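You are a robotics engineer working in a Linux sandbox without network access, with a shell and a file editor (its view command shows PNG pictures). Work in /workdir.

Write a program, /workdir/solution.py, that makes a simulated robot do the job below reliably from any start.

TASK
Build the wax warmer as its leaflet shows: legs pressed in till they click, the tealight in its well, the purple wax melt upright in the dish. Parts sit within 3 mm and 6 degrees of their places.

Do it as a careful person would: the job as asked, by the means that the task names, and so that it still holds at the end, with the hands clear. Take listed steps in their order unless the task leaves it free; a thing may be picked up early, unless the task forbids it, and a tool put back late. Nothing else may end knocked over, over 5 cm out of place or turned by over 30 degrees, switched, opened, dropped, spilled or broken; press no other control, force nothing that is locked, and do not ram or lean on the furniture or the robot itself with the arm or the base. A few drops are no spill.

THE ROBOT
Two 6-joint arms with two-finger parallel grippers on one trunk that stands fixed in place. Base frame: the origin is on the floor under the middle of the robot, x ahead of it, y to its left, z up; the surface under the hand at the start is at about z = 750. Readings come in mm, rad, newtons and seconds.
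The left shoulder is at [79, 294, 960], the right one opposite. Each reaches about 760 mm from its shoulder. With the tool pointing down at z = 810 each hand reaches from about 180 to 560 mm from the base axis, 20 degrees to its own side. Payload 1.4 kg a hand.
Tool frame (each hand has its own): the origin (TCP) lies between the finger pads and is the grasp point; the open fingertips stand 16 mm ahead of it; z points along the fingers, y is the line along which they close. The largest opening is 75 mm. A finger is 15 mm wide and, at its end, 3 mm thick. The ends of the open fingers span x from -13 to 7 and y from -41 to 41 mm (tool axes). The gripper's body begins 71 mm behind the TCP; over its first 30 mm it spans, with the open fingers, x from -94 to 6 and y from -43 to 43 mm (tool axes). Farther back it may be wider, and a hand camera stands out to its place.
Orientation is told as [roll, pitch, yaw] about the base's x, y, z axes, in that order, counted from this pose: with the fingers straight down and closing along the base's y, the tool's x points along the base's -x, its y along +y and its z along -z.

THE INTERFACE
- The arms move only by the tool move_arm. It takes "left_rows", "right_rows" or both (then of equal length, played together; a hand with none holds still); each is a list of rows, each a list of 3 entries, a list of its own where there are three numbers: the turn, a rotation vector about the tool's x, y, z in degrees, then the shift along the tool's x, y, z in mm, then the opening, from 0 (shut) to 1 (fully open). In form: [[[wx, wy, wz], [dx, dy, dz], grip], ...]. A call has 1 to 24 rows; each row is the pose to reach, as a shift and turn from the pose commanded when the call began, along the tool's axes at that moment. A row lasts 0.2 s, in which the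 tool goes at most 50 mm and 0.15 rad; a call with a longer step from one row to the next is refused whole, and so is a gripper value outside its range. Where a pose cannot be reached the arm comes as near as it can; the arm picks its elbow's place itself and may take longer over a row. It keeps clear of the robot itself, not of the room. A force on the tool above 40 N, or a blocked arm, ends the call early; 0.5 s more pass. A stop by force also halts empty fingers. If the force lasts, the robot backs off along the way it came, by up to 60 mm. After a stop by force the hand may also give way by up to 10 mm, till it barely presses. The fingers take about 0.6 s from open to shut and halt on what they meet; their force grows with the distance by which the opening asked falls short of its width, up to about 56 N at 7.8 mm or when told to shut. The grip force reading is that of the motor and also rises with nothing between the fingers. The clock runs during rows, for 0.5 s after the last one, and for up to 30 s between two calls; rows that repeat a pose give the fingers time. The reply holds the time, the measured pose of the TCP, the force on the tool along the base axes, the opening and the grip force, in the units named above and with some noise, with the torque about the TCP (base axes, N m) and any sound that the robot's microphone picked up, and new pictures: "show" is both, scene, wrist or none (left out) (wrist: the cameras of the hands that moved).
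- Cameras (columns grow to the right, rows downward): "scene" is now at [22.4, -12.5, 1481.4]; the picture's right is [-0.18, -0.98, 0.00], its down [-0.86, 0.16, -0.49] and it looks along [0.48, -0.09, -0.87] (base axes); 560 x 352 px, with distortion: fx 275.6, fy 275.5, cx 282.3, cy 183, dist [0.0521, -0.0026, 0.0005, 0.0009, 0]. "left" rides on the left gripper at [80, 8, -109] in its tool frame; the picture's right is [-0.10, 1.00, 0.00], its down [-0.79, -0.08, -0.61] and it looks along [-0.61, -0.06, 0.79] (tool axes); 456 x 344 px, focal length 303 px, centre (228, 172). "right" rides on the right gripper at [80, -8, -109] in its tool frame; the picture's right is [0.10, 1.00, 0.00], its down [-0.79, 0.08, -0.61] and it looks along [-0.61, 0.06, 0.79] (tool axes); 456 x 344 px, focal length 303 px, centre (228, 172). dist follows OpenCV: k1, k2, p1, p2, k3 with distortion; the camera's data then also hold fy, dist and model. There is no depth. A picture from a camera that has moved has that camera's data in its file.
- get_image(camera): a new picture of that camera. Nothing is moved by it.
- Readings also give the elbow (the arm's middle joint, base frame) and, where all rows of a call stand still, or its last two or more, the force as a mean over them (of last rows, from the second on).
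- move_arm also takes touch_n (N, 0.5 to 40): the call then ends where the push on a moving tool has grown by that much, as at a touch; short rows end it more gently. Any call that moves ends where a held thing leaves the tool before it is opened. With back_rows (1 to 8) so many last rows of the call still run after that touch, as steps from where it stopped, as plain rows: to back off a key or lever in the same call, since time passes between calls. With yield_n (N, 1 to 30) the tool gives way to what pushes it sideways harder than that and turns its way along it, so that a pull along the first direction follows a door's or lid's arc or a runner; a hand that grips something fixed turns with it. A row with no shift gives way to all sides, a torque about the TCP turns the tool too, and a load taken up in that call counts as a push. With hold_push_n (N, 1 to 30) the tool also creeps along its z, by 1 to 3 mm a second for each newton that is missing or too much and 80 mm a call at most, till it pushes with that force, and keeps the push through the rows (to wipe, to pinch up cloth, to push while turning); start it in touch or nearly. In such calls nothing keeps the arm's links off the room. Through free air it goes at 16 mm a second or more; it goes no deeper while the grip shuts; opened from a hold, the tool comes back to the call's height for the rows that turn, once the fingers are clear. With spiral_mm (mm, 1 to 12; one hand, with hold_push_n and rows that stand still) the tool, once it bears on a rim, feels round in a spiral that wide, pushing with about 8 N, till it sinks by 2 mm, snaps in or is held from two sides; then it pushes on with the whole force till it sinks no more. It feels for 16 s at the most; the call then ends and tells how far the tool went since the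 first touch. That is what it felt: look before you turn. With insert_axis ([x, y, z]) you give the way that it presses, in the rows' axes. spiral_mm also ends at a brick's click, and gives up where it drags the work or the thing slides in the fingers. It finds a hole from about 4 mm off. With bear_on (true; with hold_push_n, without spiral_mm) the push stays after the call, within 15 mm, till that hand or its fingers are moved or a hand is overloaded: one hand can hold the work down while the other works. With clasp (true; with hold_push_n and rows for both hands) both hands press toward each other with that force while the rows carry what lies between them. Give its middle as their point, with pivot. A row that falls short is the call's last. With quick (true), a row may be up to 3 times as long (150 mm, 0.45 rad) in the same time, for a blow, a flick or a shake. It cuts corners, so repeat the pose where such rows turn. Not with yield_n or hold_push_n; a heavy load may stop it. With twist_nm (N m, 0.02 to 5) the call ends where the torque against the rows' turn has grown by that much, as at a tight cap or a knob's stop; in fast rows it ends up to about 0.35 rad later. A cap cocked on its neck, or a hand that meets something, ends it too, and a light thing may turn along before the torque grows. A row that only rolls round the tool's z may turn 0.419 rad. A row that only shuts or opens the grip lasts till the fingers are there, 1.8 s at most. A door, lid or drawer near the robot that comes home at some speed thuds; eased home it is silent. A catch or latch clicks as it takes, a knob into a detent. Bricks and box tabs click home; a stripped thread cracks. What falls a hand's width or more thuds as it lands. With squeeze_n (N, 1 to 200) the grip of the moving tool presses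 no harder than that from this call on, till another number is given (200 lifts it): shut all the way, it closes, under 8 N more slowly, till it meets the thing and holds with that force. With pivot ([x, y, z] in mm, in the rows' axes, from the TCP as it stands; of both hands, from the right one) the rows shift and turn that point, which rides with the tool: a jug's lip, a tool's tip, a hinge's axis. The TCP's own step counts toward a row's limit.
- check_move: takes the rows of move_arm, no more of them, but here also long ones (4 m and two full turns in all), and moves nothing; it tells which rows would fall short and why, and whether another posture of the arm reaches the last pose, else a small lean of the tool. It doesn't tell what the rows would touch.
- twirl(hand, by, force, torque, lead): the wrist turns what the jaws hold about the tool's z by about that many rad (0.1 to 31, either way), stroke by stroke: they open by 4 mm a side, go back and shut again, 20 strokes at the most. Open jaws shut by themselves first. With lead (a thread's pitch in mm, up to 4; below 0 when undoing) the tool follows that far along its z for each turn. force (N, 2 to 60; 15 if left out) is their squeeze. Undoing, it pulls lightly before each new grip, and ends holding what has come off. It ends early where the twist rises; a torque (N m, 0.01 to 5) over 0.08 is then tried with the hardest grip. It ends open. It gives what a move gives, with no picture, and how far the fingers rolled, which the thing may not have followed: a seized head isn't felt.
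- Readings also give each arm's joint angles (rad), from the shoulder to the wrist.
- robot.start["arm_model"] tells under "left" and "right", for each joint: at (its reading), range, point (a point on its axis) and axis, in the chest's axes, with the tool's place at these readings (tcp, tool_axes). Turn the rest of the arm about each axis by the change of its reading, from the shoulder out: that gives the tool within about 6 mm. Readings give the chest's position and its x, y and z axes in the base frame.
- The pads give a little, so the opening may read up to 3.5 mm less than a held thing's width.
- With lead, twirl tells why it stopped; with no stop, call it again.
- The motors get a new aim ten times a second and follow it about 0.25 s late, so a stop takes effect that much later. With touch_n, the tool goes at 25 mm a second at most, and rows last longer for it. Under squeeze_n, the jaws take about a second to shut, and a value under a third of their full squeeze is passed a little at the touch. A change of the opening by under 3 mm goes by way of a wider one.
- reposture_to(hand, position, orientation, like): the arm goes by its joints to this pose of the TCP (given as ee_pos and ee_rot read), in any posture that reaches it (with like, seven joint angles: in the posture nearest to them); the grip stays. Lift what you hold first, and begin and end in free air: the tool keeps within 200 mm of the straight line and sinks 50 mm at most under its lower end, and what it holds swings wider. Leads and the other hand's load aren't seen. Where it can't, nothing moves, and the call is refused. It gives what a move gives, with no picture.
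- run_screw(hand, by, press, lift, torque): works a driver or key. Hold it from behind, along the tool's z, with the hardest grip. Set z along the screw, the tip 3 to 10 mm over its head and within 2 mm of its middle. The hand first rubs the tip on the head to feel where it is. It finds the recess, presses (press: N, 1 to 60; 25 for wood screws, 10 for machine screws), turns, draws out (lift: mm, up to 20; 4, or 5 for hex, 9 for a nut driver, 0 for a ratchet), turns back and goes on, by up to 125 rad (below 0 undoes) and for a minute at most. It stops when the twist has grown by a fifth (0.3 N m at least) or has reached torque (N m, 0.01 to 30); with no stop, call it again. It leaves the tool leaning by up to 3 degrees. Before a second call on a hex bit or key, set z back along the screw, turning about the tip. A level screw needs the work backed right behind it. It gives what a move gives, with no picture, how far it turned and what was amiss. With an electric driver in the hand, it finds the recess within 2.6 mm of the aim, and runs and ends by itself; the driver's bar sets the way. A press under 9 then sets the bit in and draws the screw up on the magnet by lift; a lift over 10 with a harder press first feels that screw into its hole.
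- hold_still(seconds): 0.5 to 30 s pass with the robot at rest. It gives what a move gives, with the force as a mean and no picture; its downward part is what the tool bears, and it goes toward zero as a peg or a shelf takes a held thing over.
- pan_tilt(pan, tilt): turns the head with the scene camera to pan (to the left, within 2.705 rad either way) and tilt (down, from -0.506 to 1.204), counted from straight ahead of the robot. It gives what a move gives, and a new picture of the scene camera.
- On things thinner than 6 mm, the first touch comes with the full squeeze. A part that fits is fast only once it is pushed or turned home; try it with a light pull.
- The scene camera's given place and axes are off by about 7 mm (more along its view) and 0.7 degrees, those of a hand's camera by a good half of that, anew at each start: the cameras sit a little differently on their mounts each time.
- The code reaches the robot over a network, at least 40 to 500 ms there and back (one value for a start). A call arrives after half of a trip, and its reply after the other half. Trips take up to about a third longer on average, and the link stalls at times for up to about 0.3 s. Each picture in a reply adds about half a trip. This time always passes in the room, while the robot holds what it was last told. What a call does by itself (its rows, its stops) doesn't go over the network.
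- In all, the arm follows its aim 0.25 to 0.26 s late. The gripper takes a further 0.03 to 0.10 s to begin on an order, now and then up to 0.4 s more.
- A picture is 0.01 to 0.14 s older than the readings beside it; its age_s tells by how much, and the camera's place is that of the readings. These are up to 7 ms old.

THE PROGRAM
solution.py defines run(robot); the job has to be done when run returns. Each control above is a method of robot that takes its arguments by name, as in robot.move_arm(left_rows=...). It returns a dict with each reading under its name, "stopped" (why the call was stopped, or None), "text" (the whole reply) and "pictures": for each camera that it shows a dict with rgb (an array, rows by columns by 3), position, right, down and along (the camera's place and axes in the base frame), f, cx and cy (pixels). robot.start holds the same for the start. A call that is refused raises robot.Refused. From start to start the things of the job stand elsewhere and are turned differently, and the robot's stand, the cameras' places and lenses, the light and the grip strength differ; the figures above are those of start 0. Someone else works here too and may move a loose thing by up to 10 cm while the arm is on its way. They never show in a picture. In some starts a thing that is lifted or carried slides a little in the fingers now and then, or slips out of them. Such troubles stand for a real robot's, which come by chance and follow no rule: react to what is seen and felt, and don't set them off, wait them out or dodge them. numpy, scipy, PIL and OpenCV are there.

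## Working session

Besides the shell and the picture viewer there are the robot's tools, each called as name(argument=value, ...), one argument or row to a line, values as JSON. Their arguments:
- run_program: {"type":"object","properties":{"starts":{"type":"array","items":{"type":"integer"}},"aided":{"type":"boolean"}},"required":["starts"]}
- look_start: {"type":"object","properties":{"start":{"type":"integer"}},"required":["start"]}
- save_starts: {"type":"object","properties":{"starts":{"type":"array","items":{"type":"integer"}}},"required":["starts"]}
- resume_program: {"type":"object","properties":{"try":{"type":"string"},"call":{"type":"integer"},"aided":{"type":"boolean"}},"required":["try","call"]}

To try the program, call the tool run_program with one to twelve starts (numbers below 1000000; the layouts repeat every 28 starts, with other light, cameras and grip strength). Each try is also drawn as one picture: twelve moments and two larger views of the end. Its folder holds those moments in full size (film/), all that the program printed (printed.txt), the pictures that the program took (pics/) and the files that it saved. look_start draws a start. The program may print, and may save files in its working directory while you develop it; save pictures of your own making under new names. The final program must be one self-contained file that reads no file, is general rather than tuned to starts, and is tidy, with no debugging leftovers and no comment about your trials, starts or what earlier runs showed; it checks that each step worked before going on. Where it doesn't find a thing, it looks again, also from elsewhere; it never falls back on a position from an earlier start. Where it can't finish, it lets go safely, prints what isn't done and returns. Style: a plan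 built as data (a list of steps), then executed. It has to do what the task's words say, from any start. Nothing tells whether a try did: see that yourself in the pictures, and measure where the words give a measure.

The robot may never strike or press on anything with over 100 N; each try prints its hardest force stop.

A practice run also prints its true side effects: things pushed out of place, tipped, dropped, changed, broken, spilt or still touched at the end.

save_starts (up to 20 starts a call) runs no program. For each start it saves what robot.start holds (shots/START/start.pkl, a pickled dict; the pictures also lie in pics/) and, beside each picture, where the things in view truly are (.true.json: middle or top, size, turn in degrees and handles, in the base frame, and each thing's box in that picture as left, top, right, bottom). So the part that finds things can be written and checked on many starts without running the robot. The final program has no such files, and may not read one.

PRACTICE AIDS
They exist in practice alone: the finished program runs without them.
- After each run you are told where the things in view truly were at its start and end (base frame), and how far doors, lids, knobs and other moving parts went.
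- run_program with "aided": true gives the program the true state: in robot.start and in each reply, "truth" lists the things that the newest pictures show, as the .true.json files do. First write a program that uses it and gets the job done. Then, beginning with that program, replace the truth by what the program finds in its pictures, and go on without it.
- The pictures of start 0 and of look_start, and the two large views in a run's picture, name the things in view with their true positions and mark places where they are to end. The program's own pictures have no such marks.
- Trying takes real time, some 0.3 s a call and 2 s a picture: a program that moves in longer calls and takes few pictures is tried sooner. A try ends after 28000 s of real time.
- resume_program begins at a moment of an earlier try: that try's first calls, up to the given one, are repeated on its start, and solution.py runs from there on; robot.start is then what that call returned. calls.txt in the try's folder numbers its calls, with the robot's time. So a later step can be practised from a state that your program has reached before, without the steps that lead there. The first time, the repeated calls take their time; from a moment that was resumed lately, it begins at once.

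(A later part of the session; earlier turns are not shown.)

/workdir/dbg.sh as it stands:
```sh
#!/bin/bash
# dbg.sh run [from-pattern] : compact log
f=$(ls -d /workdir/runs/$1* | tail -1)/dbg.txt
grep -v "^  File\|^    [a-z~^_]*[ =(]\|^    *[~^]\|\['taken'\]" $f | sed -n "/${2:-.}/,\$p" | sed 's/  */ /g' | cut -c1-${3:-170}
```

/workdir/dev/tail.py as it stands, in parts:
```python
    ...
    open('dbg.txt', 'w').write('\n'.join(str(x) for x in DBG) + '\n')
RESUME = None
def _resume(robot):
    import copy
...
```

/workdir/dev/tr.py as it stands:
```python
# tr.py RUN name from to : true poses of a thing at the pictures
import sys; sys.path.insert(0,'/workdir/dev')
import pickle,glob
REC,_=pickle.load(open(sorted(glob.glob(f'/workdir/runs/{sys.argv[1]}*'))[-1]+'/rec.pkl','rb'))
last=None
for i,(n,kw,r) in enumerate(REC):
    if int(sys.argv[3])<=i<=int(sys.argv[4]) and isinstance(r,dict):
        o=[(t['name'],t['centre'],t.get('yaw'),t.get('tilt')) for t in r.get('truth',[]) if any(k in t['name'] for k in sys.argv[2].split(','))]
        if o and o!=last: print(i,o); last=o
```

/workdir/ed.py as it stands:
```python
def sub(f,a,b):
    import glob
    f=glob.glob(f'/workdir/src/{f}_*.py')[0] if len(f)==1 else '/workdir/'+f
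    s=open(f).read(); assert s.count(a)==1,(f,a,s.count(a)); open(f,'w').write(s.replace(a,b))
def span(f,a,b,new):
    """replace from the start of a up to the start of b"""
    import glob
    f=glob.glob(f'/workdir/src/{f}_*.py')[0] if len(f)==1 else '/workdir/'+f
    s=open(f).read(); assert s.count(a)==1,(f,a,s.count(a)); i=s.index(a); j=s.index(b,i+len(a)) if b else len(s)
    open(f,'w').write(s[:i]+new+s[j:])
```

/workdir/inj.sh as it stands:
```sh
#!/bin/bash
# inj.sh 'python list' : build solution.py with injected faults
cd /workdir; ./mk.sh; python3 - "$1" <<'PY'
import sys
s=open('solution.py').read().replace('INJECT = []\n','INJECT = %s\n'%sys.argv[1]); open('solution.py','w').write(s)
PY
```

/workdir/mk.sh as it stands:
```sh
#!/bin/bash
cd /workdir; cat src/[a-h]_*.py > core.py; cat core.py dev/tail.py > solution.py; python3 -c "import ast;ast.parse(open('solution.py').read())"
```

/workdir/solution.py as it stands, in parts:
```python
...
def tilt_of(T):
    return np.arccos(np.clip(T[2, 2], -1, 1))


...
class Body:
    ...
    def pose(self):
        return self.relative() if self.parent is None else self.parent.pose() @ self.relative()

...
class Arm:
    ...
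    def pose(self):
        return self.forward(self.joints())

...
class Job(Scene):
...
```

resume_program(
  try="033_start29",
  call=167,
  aided=true,
)

```text
start 29: the program ran to its end; ended at 914 s after 227 calls; force stops 0; side effects: none; picture: runs/034_start29/film.png
truly, at the start (base frame, mm): warmer base middle [519.0, -101.0, 761.0], turned 72.0 degrees; beeswax tealight middle [343.0, -426.0, 758.0], turned -101.0 degrees; dish ring middle [365.0, 86.0, 768.0], turned -39.0 degrees; warmer dish middle [325.0, -329.0, 763.0], turned -123.0 degrees; wax melt middle [343.0, -211.0, 762.0], turned 40.0 degrees; warmer leg middle [487.0, 112.0, 810.0], turned 115.0 degrees; warmer leg middle [508.0, 66.0, 810.0], turned 115.0 degrees; warmer leg middle [530.0, 21.0, 810.0], turned 115.0 degrees; wick pin middle [229.0, 471.0, 807.0], turned 90.0 degrees; pin block middle [230.0, 470.0, 767.0], turned -90.0 degrees; ball mould leaflet middle [439.0, 610.0, 883.0], turned -90.0 degrees; wax warmer leaflet middle [535.0, -400.0, 883.0], turned -90.0 degrees; ring rest middle [365.0, 86.0, 757.0], turned -59.0 degrees; leg block middle [508.0, 66.0, 761.0], turned -65.0 degrees
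truly, at the end (base frame, mm): warmer base middle [519.0, -101.0, 761.0], turned 71.0 degrees; beeswax tealight middle [519.0, -101.0, 775.0], turned -51.0 degrees; dish ring middle [365.0, 86.0, 768.0], turned -39.0 degrees; warmer dish middle [325.0, -329.0, 763.0], turned -123.0 degrees; wax melt middle [343.0, -211.0, 762.0], turned 40.0 degrees; warmer leg middle [550.0, -74.0, 810.0], turned 42.0 degrees; warmer leg middle [508.0, 66.0, 810.0], turned 115.0 degrees; warmer leg middle [530.0, 21.0, 810.0], turned 115.0 degrees; wick pin middle [229.0, 471.0, 807.0], turned 90.0 degrees; pin block middle [230.0, 470.0, 767.0], turned -90.0 degrees; ball mould leaflet middle [439.0, 610.0, 883.0], turned -90.0 degrees; wax warmer leaflet middle [535.0, -400.0, 883.0], turned -90.0 degrees; mould tube middle [262.0, -877.0, 809.0], turned 90.0 degrees; mould tube middle [318.0, -877.0, 809.0], turned 90.0 degrees
the right arm was stopped in row 10 (right hand): the held thing left the tool; the commanded pose is now the measured one; trying again
the right arm was stopped in row 19 (right hand): the held thing left the tool; the commanded pose is now the measured one; trying again
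```

```bash
cd /workdir && ./dbg.sh 034_start29 | grep "GRASP\|MISHAP\|WEIGH" | cut -c1-140; python3 dev/tr.py 034_start29 "warmer leg" 1 227 | python3 -c "
import sys,ast
last=None
for l in sys.stdin:
    i,o=l.split(' ',1); o=[x[1:] for x in ast.literal_eval(o) if x[1][:2] not in ([508,66],[530,21])]
    if o and o!=last and o[0][0][2]<790: print(i,o)
    last=o"; python3 dev/drops.py 034
```

```text
 WEIGH leg merit 0.0 middle [470. 30. 929.] tilt 0 dir 0 on None cpu 29
 WEIGH leg merit 0.0 middle [470. 30. 929.] tilt 0 dir 0 on None cpu 37
 WEIGH leg merit 11.3 middle [360.2 248.8 756.5] tilt 90 dir 44 on None cpu 42
GRASP leg put down left pitch 120 h 47 head 44 q [0.3 0.5 2.2 0.4 2.1 1. ] to [362. -39.9 755.7] cpu 64
 WEIGH leg merit 11.6 middle [366.1 -89. 756.7] tilt 90 dir -90 on None cpu 82
GRASP first leg pressed in right pitch 65 h 72 head -90 q [0.2 0.6 2.2 0.2 1.1 1.8] to [551.4 -86. 760.7] cpu 85
MISHAP the right arm was stopped in row 10 (right hand): the held thing left the tool; the commanded pose is now the measured one
 WEIGH leg merit 9.3 middle [ 371.3 -135. 757.1] tilt 89 dir -91 on None cpu 98
GRASP leg put back right pitch -50 h 61 head 89 q [ 0.3 0.5 2.2 0.2 0.9 -1.2] to [492.5 100.9 761.2] cpu 104
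MISHAP the right arm was stopped in row 19 (right hand): the held thing left the tool; the commanded pose is now the measured one
 WEIGH leg merit 10.9 middle [379.9 -89.7 756.8] tilt 90 dir -91 on None cpu 117
GRASP first leg pressed in right pitch 65 h 72 head -91 q [0.2 0.6 2.1 0.3 1.2 1.8] to [550.7 -86.2 760.8] cpu 120
1 [([350.0, 257.0, 756.0], 135.0, 90)]
72 [([350.0, 257.0, 756.0], 136.0, 90)]
73 [([352.0, 257.0, 788.0], 135.0, 90)]
81 [([359.0, -77.0, 776.0], 1.0, 90)]
82 [([359.0, -80.0, 757.0], 1.0, 89)]
83 [([365.0, -80.0, 756.0], 1.0, 90)]
112 [([364.0, -80.0, 756.0], 1.0, 90)]
113 [([365.0, -81.0, 786.0], -1.0, 90)]
114 [([365.0, -81.0, 786.0], -2.0, 90)]
116 [([372.0, -125.0, 756.0], 1.0, 90)]
152 [([372.0, -125.0, 786.0], 1.0, 90)]
155 [([379.0, -80.0, 756.0], 1.0, 90)]
185 [([377.0, -80.0, 756.0], 1.0, 90)]
186 [([380.0, -80.0, 788.0], 1.0, 90)]
034_start29 116 r leg move 2 10/24 dt 6.9 up 132 far 6 -> tilt 90 z 756.0 off 22
034_start29 155 r leg move 2 19/24 dt 8.6 up 201 far 36 -> tilt 90 z 756.0 off 50
```

```bash
cd /workdir && python3 - <<'E'
from ed import *
sub('dev/tail.py', "RESUME = None\n", """FORCE = []
_next = Job.next_move
def _forced(self, step):
    if step.part.shape.name in FORCE and tilt_of(step.part.pose()) > 1 and step.part.parent is None:
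        FORCE.remove(step.part.shape.name); return None, None, step
    return _next(self, step)
Job.next_move = _forced
RESUME = None
""")
E
./inj.sh "[('melt',[(70,18)]),('leg',[(80,14)])]"; sed -i "s/^FORCE = \[\]/FORCE = ['leg', 'leg', 'melt', 'melt']/" solution.py
```

```text
(no output)
```

run_program(
  starts=[2],
  aided=true,
)

```text
start 2: the program ran to its end; ended at 1905 s after 849 calls; force stops 0; side effects: none; picture: runs/035_start2/film.png
truly, at the start (base frame, mm): warmer base middle [499.0, -111.0, 761.0], turned -84.0 degrees; beeswax tealight middle [378.0, -421.0, 758.0], turned 140.0 degrees; dish ring middle [379.0, 64.0, 768.0], turned -76.0 degrees; warmer dish middle [342.0, -56.0, 763.0], turned 126.0 degrees; wax melt middle [382.0, -153.0, 762.0], turned -74.0 degrees; warmer leg middle [508.0, 145.0, 810.0], turned 117.0 degrees; warmer leg middle [531.0, 101.0, 810.0], turned 117.0 degrees; warmer leg middle [555.0, 57.0, 810.0], turned 117.0 degrees; ring rest middle [379.0, 64.0, 757.0], turned -96.0 degrees; leg block middle [531.0, 101.0, 761.0], turned -63.0 degrees; wax warmer leaflet middle [544.0, -410.0, 883.0], turned -90.0 degrees; pin block middle [230.0, 470.0, 767.0], turned -90.0 degrees
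truly, at the end (base frame, mm): warmer base middle [499.0, -111.0, 761.0], turned -84.0 degrees; beeswax tealight middle [498.0, -111.0, 775.0], turned 175.0 degrees; dish ring middle [499.0, -110.0, 851.0], turned -84.0 degrees; warmer dish middle [499.0, -110.0, 854.0], turned 111.0 degrees; wax melt middle [499.0, -111.0, 858.0], turned -58.0 degrees; warmer leg middle [482.0, -148.0, 810.0], turned 90.0 degrees; warmer leg middle [475.0, -77.0, 810.0], turned 97.0 degrees; wick pin middle [229.0, 471.0, 807.0], turned 90.0 degrees; pin block middle [230.0, 470.0, 767.0], turned -90.0 degrees; ball mould leaflet middle [439.0, 610.0, 883.0], turned -90.0 degrees; wax warmer leaflet middle [544.0, -410.0, 883.0], turned -90.0 degrees; mould tube middle [262.0, -877.0, 809.0], turned 90.0 degrees
the ring slipped out of the fingers; trying again
```

```bash
cd /workdir && ls && ls runs 2>/dev/null | tail -20; cat dbg.sh; cat mk.sh; wc -l src/*.py
```

```text
core.py
dbg.sh
dev
ed.py
inj.sh
mk.sh
mont.py
pics
runs
shots
show.py
solution.py
src
src_v1
src_v2
src_v3
src_v4
start0
v
026_start12
026_start17
026_start7
027_start0
027_start9
028_start9
029_start9
030_start9
031_start9
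032_start3
033_start28
033_start29
033_start30
033_start32
033_start34
033_start35
033_start38
033_start41
034_start29
035_start2
#!/bin/bash
# dbg.sh run [from-pattern] : compact log
f=$(ls -d /workdir/runs/$1* | tail -1)/dbg.txt
grep -v "^  File\|^    [a-z~^_]*[ =(]\|^    *[~^]\|\['taken'\]" $f | sed -n "/${2:-.}/,\$p" | sed 's/  */ /g' | cut -c1-${3:-170}
#!/bin/bash
cd /workdir; cat src/[a-h]_*.py > core.py; cat core.py dev/tail.py > solution.py; python3 -c "import ast;ast.parse(open('solution.py').read())"
  103 src/a_geometry.py
  204 src/b_shapes.py
   93 src/c_belief.py
  283 src/d_arm.py
  287 src/e_vision.py
  153 src/f_plan.py
  264 src/g_scene.py
  490 src/h_job.py
 1877 total
```

```bash
cd /workdir && ./dbg.sh 035_start2 | grep "GRASP\|MISHAP\|WEIGH\|INJECT\|SHOVE\|shove" | head -80
```

```text
INJECT melt 70 pitch -45 0
MISHAP the melt is not where it was
 WEIGH melt merit 0.5 middle [ 341.1 -151.8 751.1] tilt 3 dir 134 on None cpu 32
 WEIGH melt merit 6.5 middle [ 333.5 -138.8 761.7] tilt 0 dir 113 on None cpu 38
INJECT melt 70 pitch -45 0
 WEIGH melt merit 6.9 middle [319.5 212.5 762.7] tilt 82 dir 3 on None cpu 58
INJECT leg 80 pitch -55 1
INJECTED
GRASP tealight in its well right pitch 25 h 24 head -20 q [-0.4 0.4 2.3 0. 1.6 -0. ] to [ 502.3 -112.9 766.6] cpu 89
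 WEIGH leg merit 7.8 middle [ 279.8 -210.4 756. ] tilt 90 dir 30 on None cpu 116
GRASP shove left [ 226.2 -230.4 767.8] [ 303.8 -220.5 767.8] tilt 48 head -73 cpu 122
 WEIGH leg merit 3.3 middle [ 332.3 -207.3 749. ] tilt 104 dir 40 on None cpu 140
 WEIGH leg merit 9.4 middle [ 325.8 -203.4 755.8] tilt 90 dir 57 on None cpu 146
GRASP shove left [ 288.8 -248.6 769.2] [ 331.3 -182. 769.2] tilt 35 head -43 cpu 154
 WEIGH leg merit 11.8 middle [ 358.1 -159.6 755.8] tilt 90 dir 64 on None cpu 172
GRASP leg put back left pitch -60 h 75 head -116 q [ 0.9 1.1 1. 0.8 1.1 -1.1] to [537.1 97.2 761.2] cpu 181
GRASP first leg pressed in right pitch 40 h 76 head 36 q [0.7 1. 0.9 0.5 1.6 0.1] to [ 542.3 -109.7 760.6] cpu 201
GRASP second leg pressed in left pitch 40 h 60 head -24 q [ 0.3 0.5 1.9 -0. 1.5 -0.1] to [ 483.8 -151.3 760.6] cpu 225
GRASP third leg pressed in left pitch 30 h 61 head -24 q [0.5 0.9 1.2 0.5 1.6 0. ] to [477.3 -81. 760.6] cpu 253
GRASP ring on the legs right pitch 25 h 18 head 43 q [0.9 0.8 1.6 0.4 1.6 0.2] to [ 500.7 -114.7 846.6] cpu 281
MISHAP the ring slipped out of the fingers
 WEIGH ring merit 8.1 middle [383.1 62.2 767.5] tilt 0 dir 175 on ring rest cpu 300
GRASP ring on the legs right pitch 25 h 18 head 67 q [ 0.9 0.7 1.6 0.3 1.5 -0.2] to [ 500.6 -114.8 846.6] cpu 321
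GRASP dish in the ring right pitch 25 h 34 head 40 q [0.7 0.4 2.2 0.1 1.6 0. ] to [ 501.1 -115.1 840.5] cpu 343
GRASP shove right [289.7 198.8 774.2] [368.6 200.6 774.2] tilt 35 head 83 cpu 365
 WEIGH melt merit 7.7 middle [390.1 212.3 762.5] tilt 82 dir -2 on None cpu 371
GRASP shove right [352.6 205.1 771.9] [431.6 202.8 771.9] tilt 48 head 71 cpu 375
 WEIGH melt merit 7.9 middle [460.6 211.6 762.4] tilt 82 dir -2 on None cpu 383
GRASP melt put down left pitch 85 h 22 head -2 q [0.2 0.9 1.4 0.8 1.6 0.2] to [295.7 214.8 760.9] cpu 404
 WEIGH melt merit 6.7 middle [304.2 208.5 762.8] tilt 82 dir -28 on None cpu 413
GRASP melt in the dish left pitch 50 h 30 head -28 q [ 0.4 1. 1.5 1.2 1.6 -0.1] to [ 501.1 -114.8 846. ] cpu 415
```

```bash
cd /workdir && ./dbg.sh 035_start2 "GRASP ring on the legs right pitch 25 h 18 head 43" | head -60
```

```text
GRASP ring on the legs right pitch 25 h 18 head 43 q [0.9 0.8 1.6 0.4 1.6 0.2] to [ 500.7 -114.7 846.6] cpu 281
pick cpu 281
 #529 r n2 p [ 193.8 -526.3 1057.5] F [1 0 0] w 47.7 
 #530 r n24 p [408.9 19.9 937.7] F [-1 -2 0] w 47.7 
 #531 r n7 p [354.5 92.2 866.3] F [-1 -1 0] w 47.7 lag [ 5 -5 28 -22 6 1]
 pic #533 r ring(114 96 d2.5)
 #534 r n4 p [350.2 92.9 817.9] F [0 0 1] w 47.7 lag [ 3 0 25 -27 6 0]
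 pic #536 r ring(197 90 d0.7)
 #537 r n3 p [351.5 90.5 801.4] F [1 0 0] w 47.7 
 pic #539 r ring(209 89 d1.2)
 #540 r n5 p [353.2 88.9 781.6] F [0 0 1] w 47.7 
 pic #542 r ring(201 79 d0.4)
 #543 r n2 p [352.5 89.2 780.6] F [0 1 1] w 27.0 
place cpu 285
 #544 r n5 p [354. 89.1 815.1] F [0 0 1] w 0.4 
MISHAP the ring slipped out of the fingers
back_off cpu 285
 #545 r n2 p [353.3 90.1 815.6] F [-1 0 0] w 14.0 
 #546 r n7 p [355.6 90.4 884.6] F [ 1 2 -1] w 14.0 
survey cpu 285
 #547 r n11 p [ 217.4 -86.9 1055.8] F [0 1 0] w 14.0 
 #548 r n24 p [ 193.4 -524.2 1057.6] F [0 0 0] w 14.0 
 pic #549 s base(22 95 d0.0) leg b(12 100 d0.0) dish(35 90 d0.0)
find cpu 285
 pic #550 s [black 0.92 0.21] [None 0.27 0.26]
identify at [382.9 62. 763.5] 43
 #551 l n2 p [ 185.1 518.7 1055.8] F [ 0 -1 0] w 74.9 
 #552 l n24 p [351.3 85.7 896.4] F [2 0 0] w 74.9 
 #553 l n3 p [340.1 93.7 842.6] F [0 1 1] w 74.9 
 #554 r n2 p [ 192.9 -524.5 1057.7] F [ 0 -1 0] w 74.9 
 #555 r n23 p [279.3 -62.7 923.8] F [0 0 0] w 74.9 
 pic #557 l base(52 98 d1.3) leg b(17 94 d0.1) dish(107 80 d1.1) teali(24 100 d0.1) leg(38 92 d0.2) leg(25 100 d0.1) ring(155 96 d34.0)
 pic #558 r base(44 100 d0.7) leg b(28 86 d0.3) dish(59 98 d0.8) teali(20 100 d0.1) melt(18 72 d0.6) leg(40 100 d0.1) leg(10 100 d0.0) ring(132 95 d34.3)
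 WEIGH ring merit 8.1 middle [383.1 62.2 767.5] tilt 0 dir 175 on ring rest cpu 300
 #559 l n9 p [ 261.5 146.4 1056.3] F [ 0 1 -1] w 74.9 
 #560 l n20 p [ 183.9 519.4 1057.2] F [ 1 -1 0] w 74.9 
 #561 r n6 p [ 242.2 -105.8 1060. ] F [-1 0 -1] w 74.9 
 #562 r n22 p [ 194.8 -525.1 1054.5] F [0 0 0] w 74.9 
 #563 l n24 p [332. 98.8 929.6] F [-1 0 0] w 74.9 
 #564 l n4 p [348. 88.4 854.3] F [ 0 1 -1] w 74.9 
 pic #566 l ring(151 97 d2.1) ring(192 88 d0.2)
 #567 l n9 p [ 261.1 144.9 1057.6] F [-1 0 0] w 74.9 
 #568 l n21 p [ 184.8 519.9 1056.1] F [-1 0 0] w 74.9 
GRASP ring on the legs right pitch 25 h 18 head 67 q [ 0.9 0.7 1.6 0.3 1.5 -0.2] to [ 500.6 -114.8 846.6] cpu 321
pick cpu 321
 #569 r n2 p [ 194.3 -525. 1055.2] F [0 0 0] w 47.3 
 #570 r n24 p [404.4 5.4 937.6] F [-1 -1 0] w 47.3 
 #571 r n7 p [348.1 80.4 866.8] F [0 0 0] w 47.3 lag [ 6 -5 26 -19 3 -7]
 pic #573 r ring(113 90 d3.3)
 #574 r n4 p [343.6 81.6 818. ] F [0 0 0] w 47.3 
 pic #576 r ring(190 90 d0.7)
 #577 r n3 p [343.5 76.7 800.9] F [0 2 0] w 47.3 
 #578 r n6 p [343.9 79.2 801.5] F [-1 0 1] w 47.3 
 #579 r n5 p [343.9 77.2 801. ] F [0 0 0] w 47.3 
 pic #581 r ring(209 91 d0.5)
 #582 r n5 p [343.9 77.1 781.7] F [0 0 0] w 47.3 
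 pic #584 r ring(201 83 d0.9)
 #585 r n2 p [343.1 76.2 780. ] F [-1 0 0] w 27.2 
place cpu 324
 #586 r n5 p [341.9 74.4 807.9] F [ 1 1 -2] w 27.2 
```

```bash
cd /workdir && cat src/a_geometry.py src/b_shapes.py src/c_belief.py
```

```text
"""Build the wax warmer: tealight, three legs, ring, dish and melt on the base.

The arms are soft and their readings are some degrees off, so one Kalman filter holds the errors of
the arms and cameras together with the poses of all things, and every picture corrects it through
the outlines of the known shapes. One hand carries a part while the other watches from the side.
Lengths are in mm, angles in rad.
"""
import re
from collections import namedtuple
from dataclasses import dataclass
from functools import lru_cache
from itertools import chain, product

import cv2
import numpy as np

TABLE = 750.0
UP = np.array([0.0, 0.0, 1.0])
DEG = np.pi / 180


class Mishap(Exception):
    """A step did not go as it should."""


SETBACKS = (Mishap, ArithmeticError, LookupError, ValueError, cv2.error)


# ---------------------------------------------------------------- geometry

def unit(v):
    return v / np.maximum(np.linalg.norm(v, axis=-1, keepdims=True), 1e-9)


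def wrap(angle, period=2 * np.pi):
    return (angle + period / 2) % period - period / 2


def rotation(vector):
    return cv2.Rodrigues(np.array(vector, float))[0]


def rotation_vector(R):
    axis = np.array([R[2, 1] - R[1, 2], R[0, 2] - R[2, 0], R[1, 0] - R[0, 1]])
    return unit(axis) * np.arctan2(np.linalg.norm(axis), np.trace(R) - 1)


def rx(angle):
    c, s = np.cos(angle), np.sin(angle)
    return np.array([[1, 0, 0], [0, c, -s], [0, s, c]])


def ry(angle):
    c, s = np.cos(angle), np.sin(angle)
    return np.array([[c, 0, s], [0, 1, 0], [-s, 0, c]])


def rz(angle):
    c, s = np.cos(angle), np.sin(angle)
    return np.array([[c, -s, 0], [s, c, 0], [0, 0, 1]])


def frame(R=np.eye(3), position=(0, 0, 0)):
    T = np.eye(4)
    T[:3, :3], T[:3, 3] = R, position
    return T


def invert(T):
    return frame(T[:3, :3].T, -T[:3, :3].T @ T[:3, 3])


def apply(T, points):
    return np.asarray(points, float) @ T[:3, :3].T + T[:3, 3]


def shifted(T, shift):
    return frame(T[:3, :3], T[:3, 3] + shift)


def raised(T, height):
    return shifted(T, height * UP)


def yaw_of(T):
    return np.arctan2(T[1, 0], T[0, 0])


def bearing_of(T):
    """The way that the z axis leans."""
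    return np.arctan2(T[1, 2], T[0, 2])


def tilt_of(T):
    return np.arccos(np.clip(T[2, 2], -1, 1))


def adjoint(T):
    """Takes a small turn and shift in the axes of T to a twist about the origin."""
    R, p = T[:3, :3], T[:3, 3]
    return np.block([[R, np.zeros((3, 3))], [np.cross(p, R.T).T, R]])


# ---------------------------------------------------------------- shapes

# How the colour's shares change on crossing an edge inwards; ANY takes every change.
GREEN, PURPLE, WAX = (-1.5, 1.5, 0), (0.5, -1, 0.5), (0.5, 0.5, -1)
BRASS, WOOD, ANY = (0.5, 0.1, -0.6), (1.5, -0.9, -0.6), (0, 0, 0)
DARK, LIGHT = (-0.4, -0.5, -0.1), (0.4, 0.5, 0.1)

# Limits of log(R/G), log(B/G) and log(G), each counted from the colour of the table.
COLOURS = {
    'table': ((-0.09, 0.08), (-0.14, 0.07), (-0.7, 0.35)),
    'green': ((-0.8, -0.22), (-0.2, 0.2), (-0.9, 0.6)),
    'black': ((-0.2, 0.1), (0.0, 0.4), (-2.6, -0.6)),
    'white': ((-0.13, 0.04), (0.08, 0.3), (-0.35, 0.9)),
    'purple': ((0.15, 1.2), (0.35, 1.8), (-1.6, 0.4)),
    'wax': ((-0.08, 0.3), (-1.4, -0.17), (0.05, 0.9)),
    'wood': ((0.1, 0.7), (-2.0, -0.16), (-1.0, 0.3)),
}

# trace(eye, pixels per mm) gives the points, tangents and inward directions of an edge.
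# A keyed edge shows the spin; a faint one helps a fit but need not show.
Edge = namedtuple('Edge', 'trace tint faint keyed', defaults=[False, False])


def corner(eye, points, wall, face, part):
    """Of a sharp edge: what stands out as an 'outline', shows as a 'crease', or is the 'border' of its face."""
    sight = unit(eye - points)
    on_wall, on_face = (wall * sight).sum(1), sight @ face
    keep = {'outline': (on_wall * on_face < 0) & (abs(on_wall) > 0.08),
            'crease': (on_wall > 0.15) & (on_face > 0.1), 'border': on_face > 0.1}[part]
    inward = -wall - face if part == 'outline' else -wall
    return points[keep], np.cross(wall, face)[keep], inward[keep]


def rim(radius, z, tint, part='outline', up=1, out=1, centre=(0, 0), faint=False):
    def trace(eye, scale):
        turn = np.linspace(0, 2 * np.pi, int(np.clip(1.8 * radius * scale, 14, 80)), endpoint=False)
        radial = np.stack([np.cos(turn), np.sin(turn), 0 * turn], 1)
        return corner(eye, radius * radial + [*centre, z], out * radial, up * UP, part)
    return Edge(trace, tint, faint, any(centre))


def flank(r0, z0, r1, z1, tint, faint=False):
    def trace(eye, scale):
        slope, away = (r1 - r0) / (z1 - z0), np.hypot(eye[0], eye[1])
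        cosine = (r0 + slope * (eye[2] - z0)) / max(away, 1e-6)
        share = np.tile(np.linspace(0.12, 0.88, int((z1 - z0) * scale / 5) + 1), 2 * (abs(cosine) < 0.9))
        sides = np.repeat([1, -1], len(share) // 2)
        turn = np.arctan2(eye[1], eye[0]) + sides * np.arccos(np.clip(cosine, -1, 1))
        radial = np.stack([np.cos(turn), np.sin(turn), 0 * turn], 1)
        along = slope * radial + UP
        return r0 * radial + z0 * UP + (z1 - z0) * share[:, None] * along, along, -radial
    return Edge(trace, tint, faint)


def line(a, b, inward, tint, ledge=False):
    a, b = np.array(a, float), np.array(b, float)

    def trace(eye, scale):
        count = int(np.clip(np.linalg.norm(b - a) * scale / 4, 3, 20))
        points = a + np.linspace(0.12, 0.88, count)[:, None] * (b - a)
        inwards = np.tile(np.array(inward, float), (count, 1))
        if ledge:
            return corner(eye, points, -inwards, UP, 'outline')
        return points, np.tile(b - a, (count, 1)), inwards
    return Edge(trace, tint)


def tubes(*parts):
    """Distance from a stack of tubes, each given as (inner radius, outer radius, bottom, top)."""
    def distance(p):
        r, z = np.hypot(p[..., 0], p[..., 1]), p[..., 2]
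        gaps = [(np.maximum(r - outer, (inner or -99) - r), np.maximum(low - z, z - high))
                for inner, outer, low, high in parts]
        return np.min([np.where((a > 0) & (b > 0), np.hypot(a, b), np.maximum(a, b)) for a, b in gaps], 0)
    return distance


def box(half_x, half_y, height):
    return lambda p: np.max(abs(p - [0, 0, height / 2]) - [half_x, half_y, height / 2], -1)


def easel(p):
    return np.max([abs(p[..., 1]) - 210, (abs(p[..., 0]) - 100 + p[..., 2] * 0.36) * 0.94, p[..., 2] - 267], 0)


def disc(outer, inner=0):
    return lambda x, y: (np.hypot(x, y) < outer) & (np.hypot(x, y) >= inner)


def strip(x0, x1, half_y):
    return lambda x, y: (x > x0) & (x < x1) & (abs(y) < half_y)


# A thing seen from above: its colour (None: any but the table's), the patch that has it, the patch's height, the headings to try,
# and how far back the table shows round it.
Mark = namedtuple('Mark', 'colour patch height headings back', defaults=[(0,), np.inf])
# Width between the fingers, opening on the way, heights of the fingertips on an upright part and on a tipped one,
# distance from the axis, force.
Grip = namedtuple('Grip', 'width opening tips waist offset squeeze')


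@dataclass(eq=False)
class Shape:
    name: str
    radius: float
    height: float
    distance: object
    edges: list
    mark: Mark = None
    grip: Grip = None
    rests: tuple = ()              # tilt in degrees and height of the middle, for each way to lie on the table
    sidelong: list = None          # the edges to go by when its top barely shows, if they are others

    @property
    def keyed(self):
        return any(edge.keyed for edge in self.edges)

    @property
    def hull(self):
        return np.array([(self.radius * np.cos(turn), self.radius * np.sin(turn), z)
                         for turn in np.arange(0, 360, 30) * DEG for z in np.linspace(0, self.height, 5)])

    def lying(self, heading, tilt, middle):
        R = rz(heading) @ ry(tilt * DEG)
        return frame(R, middle - R @ UP * self.height / 2)


HOLES = [(41 * np.cos(a * DEG), 41 * np.sin(a * DEG)) for a in (90, 210, 330)]

BASE = Shape('base', 55, 22, tubes((0, 55, 0, 17), (21, 55, 0, 21.5)),
             [rim(55, 22, GREEN), rim(55, 22, LIGHT, 'crease'), flank(55, 2, 55, 20, GREEN),
              rim(19.1, 18.35, LIGHT, faint=True)] + [rim(3.95, 21.7, DARK, 'border', centre=hole) for hole in HOLES],
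             Mark('green', disc(54), 13))
TEALIGHT = Shape('tealight', 19, 16, tubes((0, 18.8, 0, 15.8)),
                 [rim(17.4, 16.3, WAX, 'border'), rim(19, 0, ANY, up=-1, faint=True), flank(19, 1, 19, 15, ANY, True)],
                 Mark('wax', disc(16), 16), Grip(38, 66, (7,), 8, 0, 14), ((0, 8), (90, 19), (180, 8)),
                 [rim(17.4, 16.3, WAX, 'border'), rim(19, 16, ANY), rim(19, 0, ANY, up=-1), flank(19, 0, 19, 16, ANY),
                  rim(19, 0, ANY, 'crease', up=-1, faint=True)])
LEG = Shape('leg', 6, 98, tubes((0, 5.6, 11, 86), (0, 3.8, 0, 11), (0, 2, 86, 97)),
            [flank(5.7, 12, 5.7, 85, BRASS), rim(5.7, 11, BRASS, up=-1), rim(5.7, 85.9, ANY),
             flank(2.3, 89, 2.3, 94, ANY), flank(3.8, 1, 3.8, 8, BRASS), rim(3.5, 0, BRASS, up=-1)],
            Mark('wood', strip(-42, 42, 5), 6, np.arange(-90, 90, 6) * DEG), Grip(12, 40, (44, 60), 52, 0, 200), ((90, 5.7),))
RING = Shape('ring', 51, 8, tubes((24.5, 50.6, 0, 7.7)),
             [rim(50.55, 8, DARK), rim(24.55, 8, DARK, out=-1), rim(50.55, 8, LIGHT, 'crease', faint=True),
              rim(50.55, 0, DARK, up=-1, faint=True), rim(24.55, 0, DARK, up=-1, out=-1, faint=True)]
             + [rim(3.4, 7.8, ANY, 'border', centre=hole) for hole in HOLES],
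             Mark('black', disc(50, 26), 18), Grip(27, 48, (1,), 4, 37.2, 40), ((0, 4),))
DISH = Shape('dish', 29, 26, tubes((26.2, 28.8, 14, 25.8), (22.5, 25, 8, 14), (19, 21, 3, 8), (0, 19, 0, 3)),
             [rim(29, 26, ANY, 'border'), rim(26, 26, LIGHT, out=-1), rim(29, 14, ANY, up=-1, faint=True),
              rim(17.8, 3.4, ANY, faint=True), flank(29, 14, 29, 26, ANY, True)],
             Mark('white', disc(27), 18), Grip(58, 75, (16.5,), 19, 0, 18), ((0, 13), (80, 27), (180, 13)))
MELT = Shape('melt', 15, 24, tubes((0, 11, 0, 12), (0, 12.6, 12, 23.8)),
             [rim(14.5, 24, PURPLE), rim(14.5, 24, ANY, 'crease', faint=True), rim(11, 0, PURPLE, up=-1),
              flank(11, 0, 14.5, 24, PURPLE)],
             Mark('purple', disc(14), 15), Grip(29.5, 56, (15,), 21, 0, 12), ((0, 12), (82, 12.6), (180, 12)))
BLOCK = Shape('leg block', 80, 22, box(28, 75, 22),
              [line((28 * s, -75, 22), (28 * s, 75, 22), (-s, 0, 0), WOOD, True) for s in (1, -1)]
              + [line((-28, 75 * s, 22), (28, 75 * s, 22), (0, -s, 0), WOOD, True) for s in (1, -1)],
              Mark('wood', strip(-32, 32, 75), 12, np.arange(-90, 90, 7.5) * DEG))
REST = Shape('ring rest', 59, 14, tubes((0, 56, 0, 13.5)), [])
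LEAFLET = Shape('leaflet', 232, 265, easel,
                [line((-97, -210, 4), (-97, 210, 4), (0.36, 0, 1), (-0.3, 0, 1))]
                + [line((-96, 210 * s, 4), (-30, 210 * s, 187), (0, -s, 0), (-0.3, 0, 1)) for s in (1, -1)],
                Mark('white', strip(-97, -60, 210), 0, np.arange(-20, 21, 4) * DEG, -60))


def finger_edges(width):
    """The outline of both fingers as the hand's own camera sees it, in tool axes."""
    edges = []
    for s in (1, -1):
        y = s * width / 2
        edges += [line((-8.3, y, 16), (-35.7, y, -24), (1, 0, 0), DARK),
                  line((6.25, y, 16), (-8.3, y, 16), (0, 0, -1), DARK),
                  line((6.25, y + s * 1.6, 16), (6.25, y + s * 6.25, -10), (0, -s, 0), DARK),
                  line((6.25, y + s * 8.2, -16), (6.25, y + s * 14.95, -32), (0, -s, 0), DARK)]
    return edges


def finger_thickness(z):
    return np.interp(z, (-62, -32, -16, -10, 16), (30, 15, 8.3, 6.3, 2.5))


def gripper_distance(p, width):
    """Distance of points in tool axes from the fingers and the gripper's body."""
    x, y, z = p[..., 0], abs(p[..., 1]) - width / 2, p[..., 2]
    finger = np.max([x - 6.3, 0.8 * (0.75 * (z - 16) - 8.3 - x), -y, y - finger_thickness(z), z - 16, -62 - z], 0)
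    body, camera = box(50, 45, 140)(p - [-44, 0, -202]), box(50, 22, 24)(p - [56, 0, -128])
    return np.min([finger, body, camera], 0)


@lru_cache(64)
def gripper_spheres(width):
    """Centres (tool axes) and radii of spheres that fill the gripper, and which are fingertips."""
    spheres = []
    for z, s in product((13.5, 5, -5, -17, -31, -47), (1, -1)):
        half, back = finger_thickness(z) / 2, -8.3 - 0.85 * (16 - z)
        for x in np.linspace(back + half, 6.3 - half, 3 if z > 0 else 5):
            spheres.append((x, s * (width / 2 + half), z, half + 1))
    spheres += [(x, y, z, 20) for x, y, z in product((-75, -44, -13), (-27, 0, 27), (-80, -110))]
    spheres += [(-44, 0, -138, 38), (25, 0, -112, 14), (45, 0, -112, 14), (65, 0, -112, 16), (88, 0, -116, 28)]
    spheres = np.array(spheres, float)
    return spheres[:, :3], spheres[:, 3], spheres[:, 2] > -20


# ---------------------------------------------------------------- what is believed about arms and things

class Belief:
    """Mean and covariance of all errors."""
    SIZE = 144

    def __init__(self):
        self.mean, self.cov, self.used = np.zeros(self.SIZE), np.zeros((self.SIZE, self.SIZE)), 0

    def add(self, sigma, mean=0.0):
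        at = slice(self.used, self.used + len(sigma))
        self.used = at.stop
        self.reset(at, sigma, mean)
        return at

    def reset(self, at, sigma, mean=0.0):
        self.fade(at, 0.0, sigma)
        self.mean[at] = mean

    def fade(self, at, keep, sigma):
        """Keep only a share of what is known about some errors."""
        self.mean[at] *= keep
        self.cov[at] *= keep
        self.cov[:, at] *= keep
        self.cov[at, at] += (1 - keep ** 2) * np.diag(np.square(sigma))


class Body:
    """A frame that rides on another one, or stands in the room, with six errors: turn, then shift."""

    def __init__(self, belief, shape=None, parent=None, local=None, sigma=np.zeros(6)):
        self.belief, self.shape, self.parent, self.local = belief, shape, parent, local
        self.at, self.lost = belief.add(sigma), local is None

    @property
    def known(self):
        return not self.lost and (self.parent is None or self.parent.known)

    def save(self):
        return self.parent, self.local, self.lost, self.belief.mean.copy(), self.belief.cov.copy()

    def restore(self, saved):
        self.parent, self.local, self.lost = saved[:3]
        self.belief.mean, self.belief.cov = saved[3].copy(), saved[4].copy()

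    def put(self, parent, local, sigma):
        self.parent, self.local, self.lost = parent, local, False
        self.belief.reset(self.at, sigma)

    def relative(self):
        error = self.belief.mean[self.at]
        return self.local @ frame(rotation(error[:3]), error[3:])

    def pose(self):
        return self.relative() if self.parent is None else self.parent.pose() @ self.relative()

    def middle(self):
        return apply(self.pose(), UP * self.shape.height / 2)

    def jacobian(self):
        J = np.zeros((6, Belief.SIZE)) if self.parent is None else self.parent.jacobian()
        J[:, self.at] += adjoint(self.pose())
        return J

    def attach(self, parent):
        """From now on ride on another frame, from the same pose."""
        T, J, belief = self.pose(), self.jacobian(), self.belief
        change = np.eye(Belief.SIZE)
        change[self.at] = adjoint(invert(T)) @ (J if parent is None else J - parent.jacobian())
        belief.cov = change @ belief.cov @ change.T
        belief.mean[self.at] = 0
        self.parent, self.local = parent, T if parent is None else invert(parent.pose()) @ T

    def loosen(self, sigma, axes=None):
        """Allow for an unknown turn and shift in the given axes, else in the body's own."""
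        A = np.eye(6) if axes is None else adjoint(invert(self.pose()) @ axes)
        self.belief.cov[self.at, self.at] += A @ np.diag(np.square(sigma)) @ A.T

    def nudge(self, shift):
        self.belief.mean[self.at][3:] += shift

    def spin_known(self):
        return not self.shape.keyed or self.belief.cov[self.at, self.at][2, 2] < (8 * DEG) ** 2

    def edges(self, eye):
        if self.shape.sidelong and unit(eye - self.shape.height * UP)[2] < 0.25:
            return self.shape.sidelong
        return [edge for edge in self.shape.edges if self.spin_known() or not edge.keyed]

    def distance(self, points):
        return self.shape.distance(apply(invert(self.pose()), points))
```

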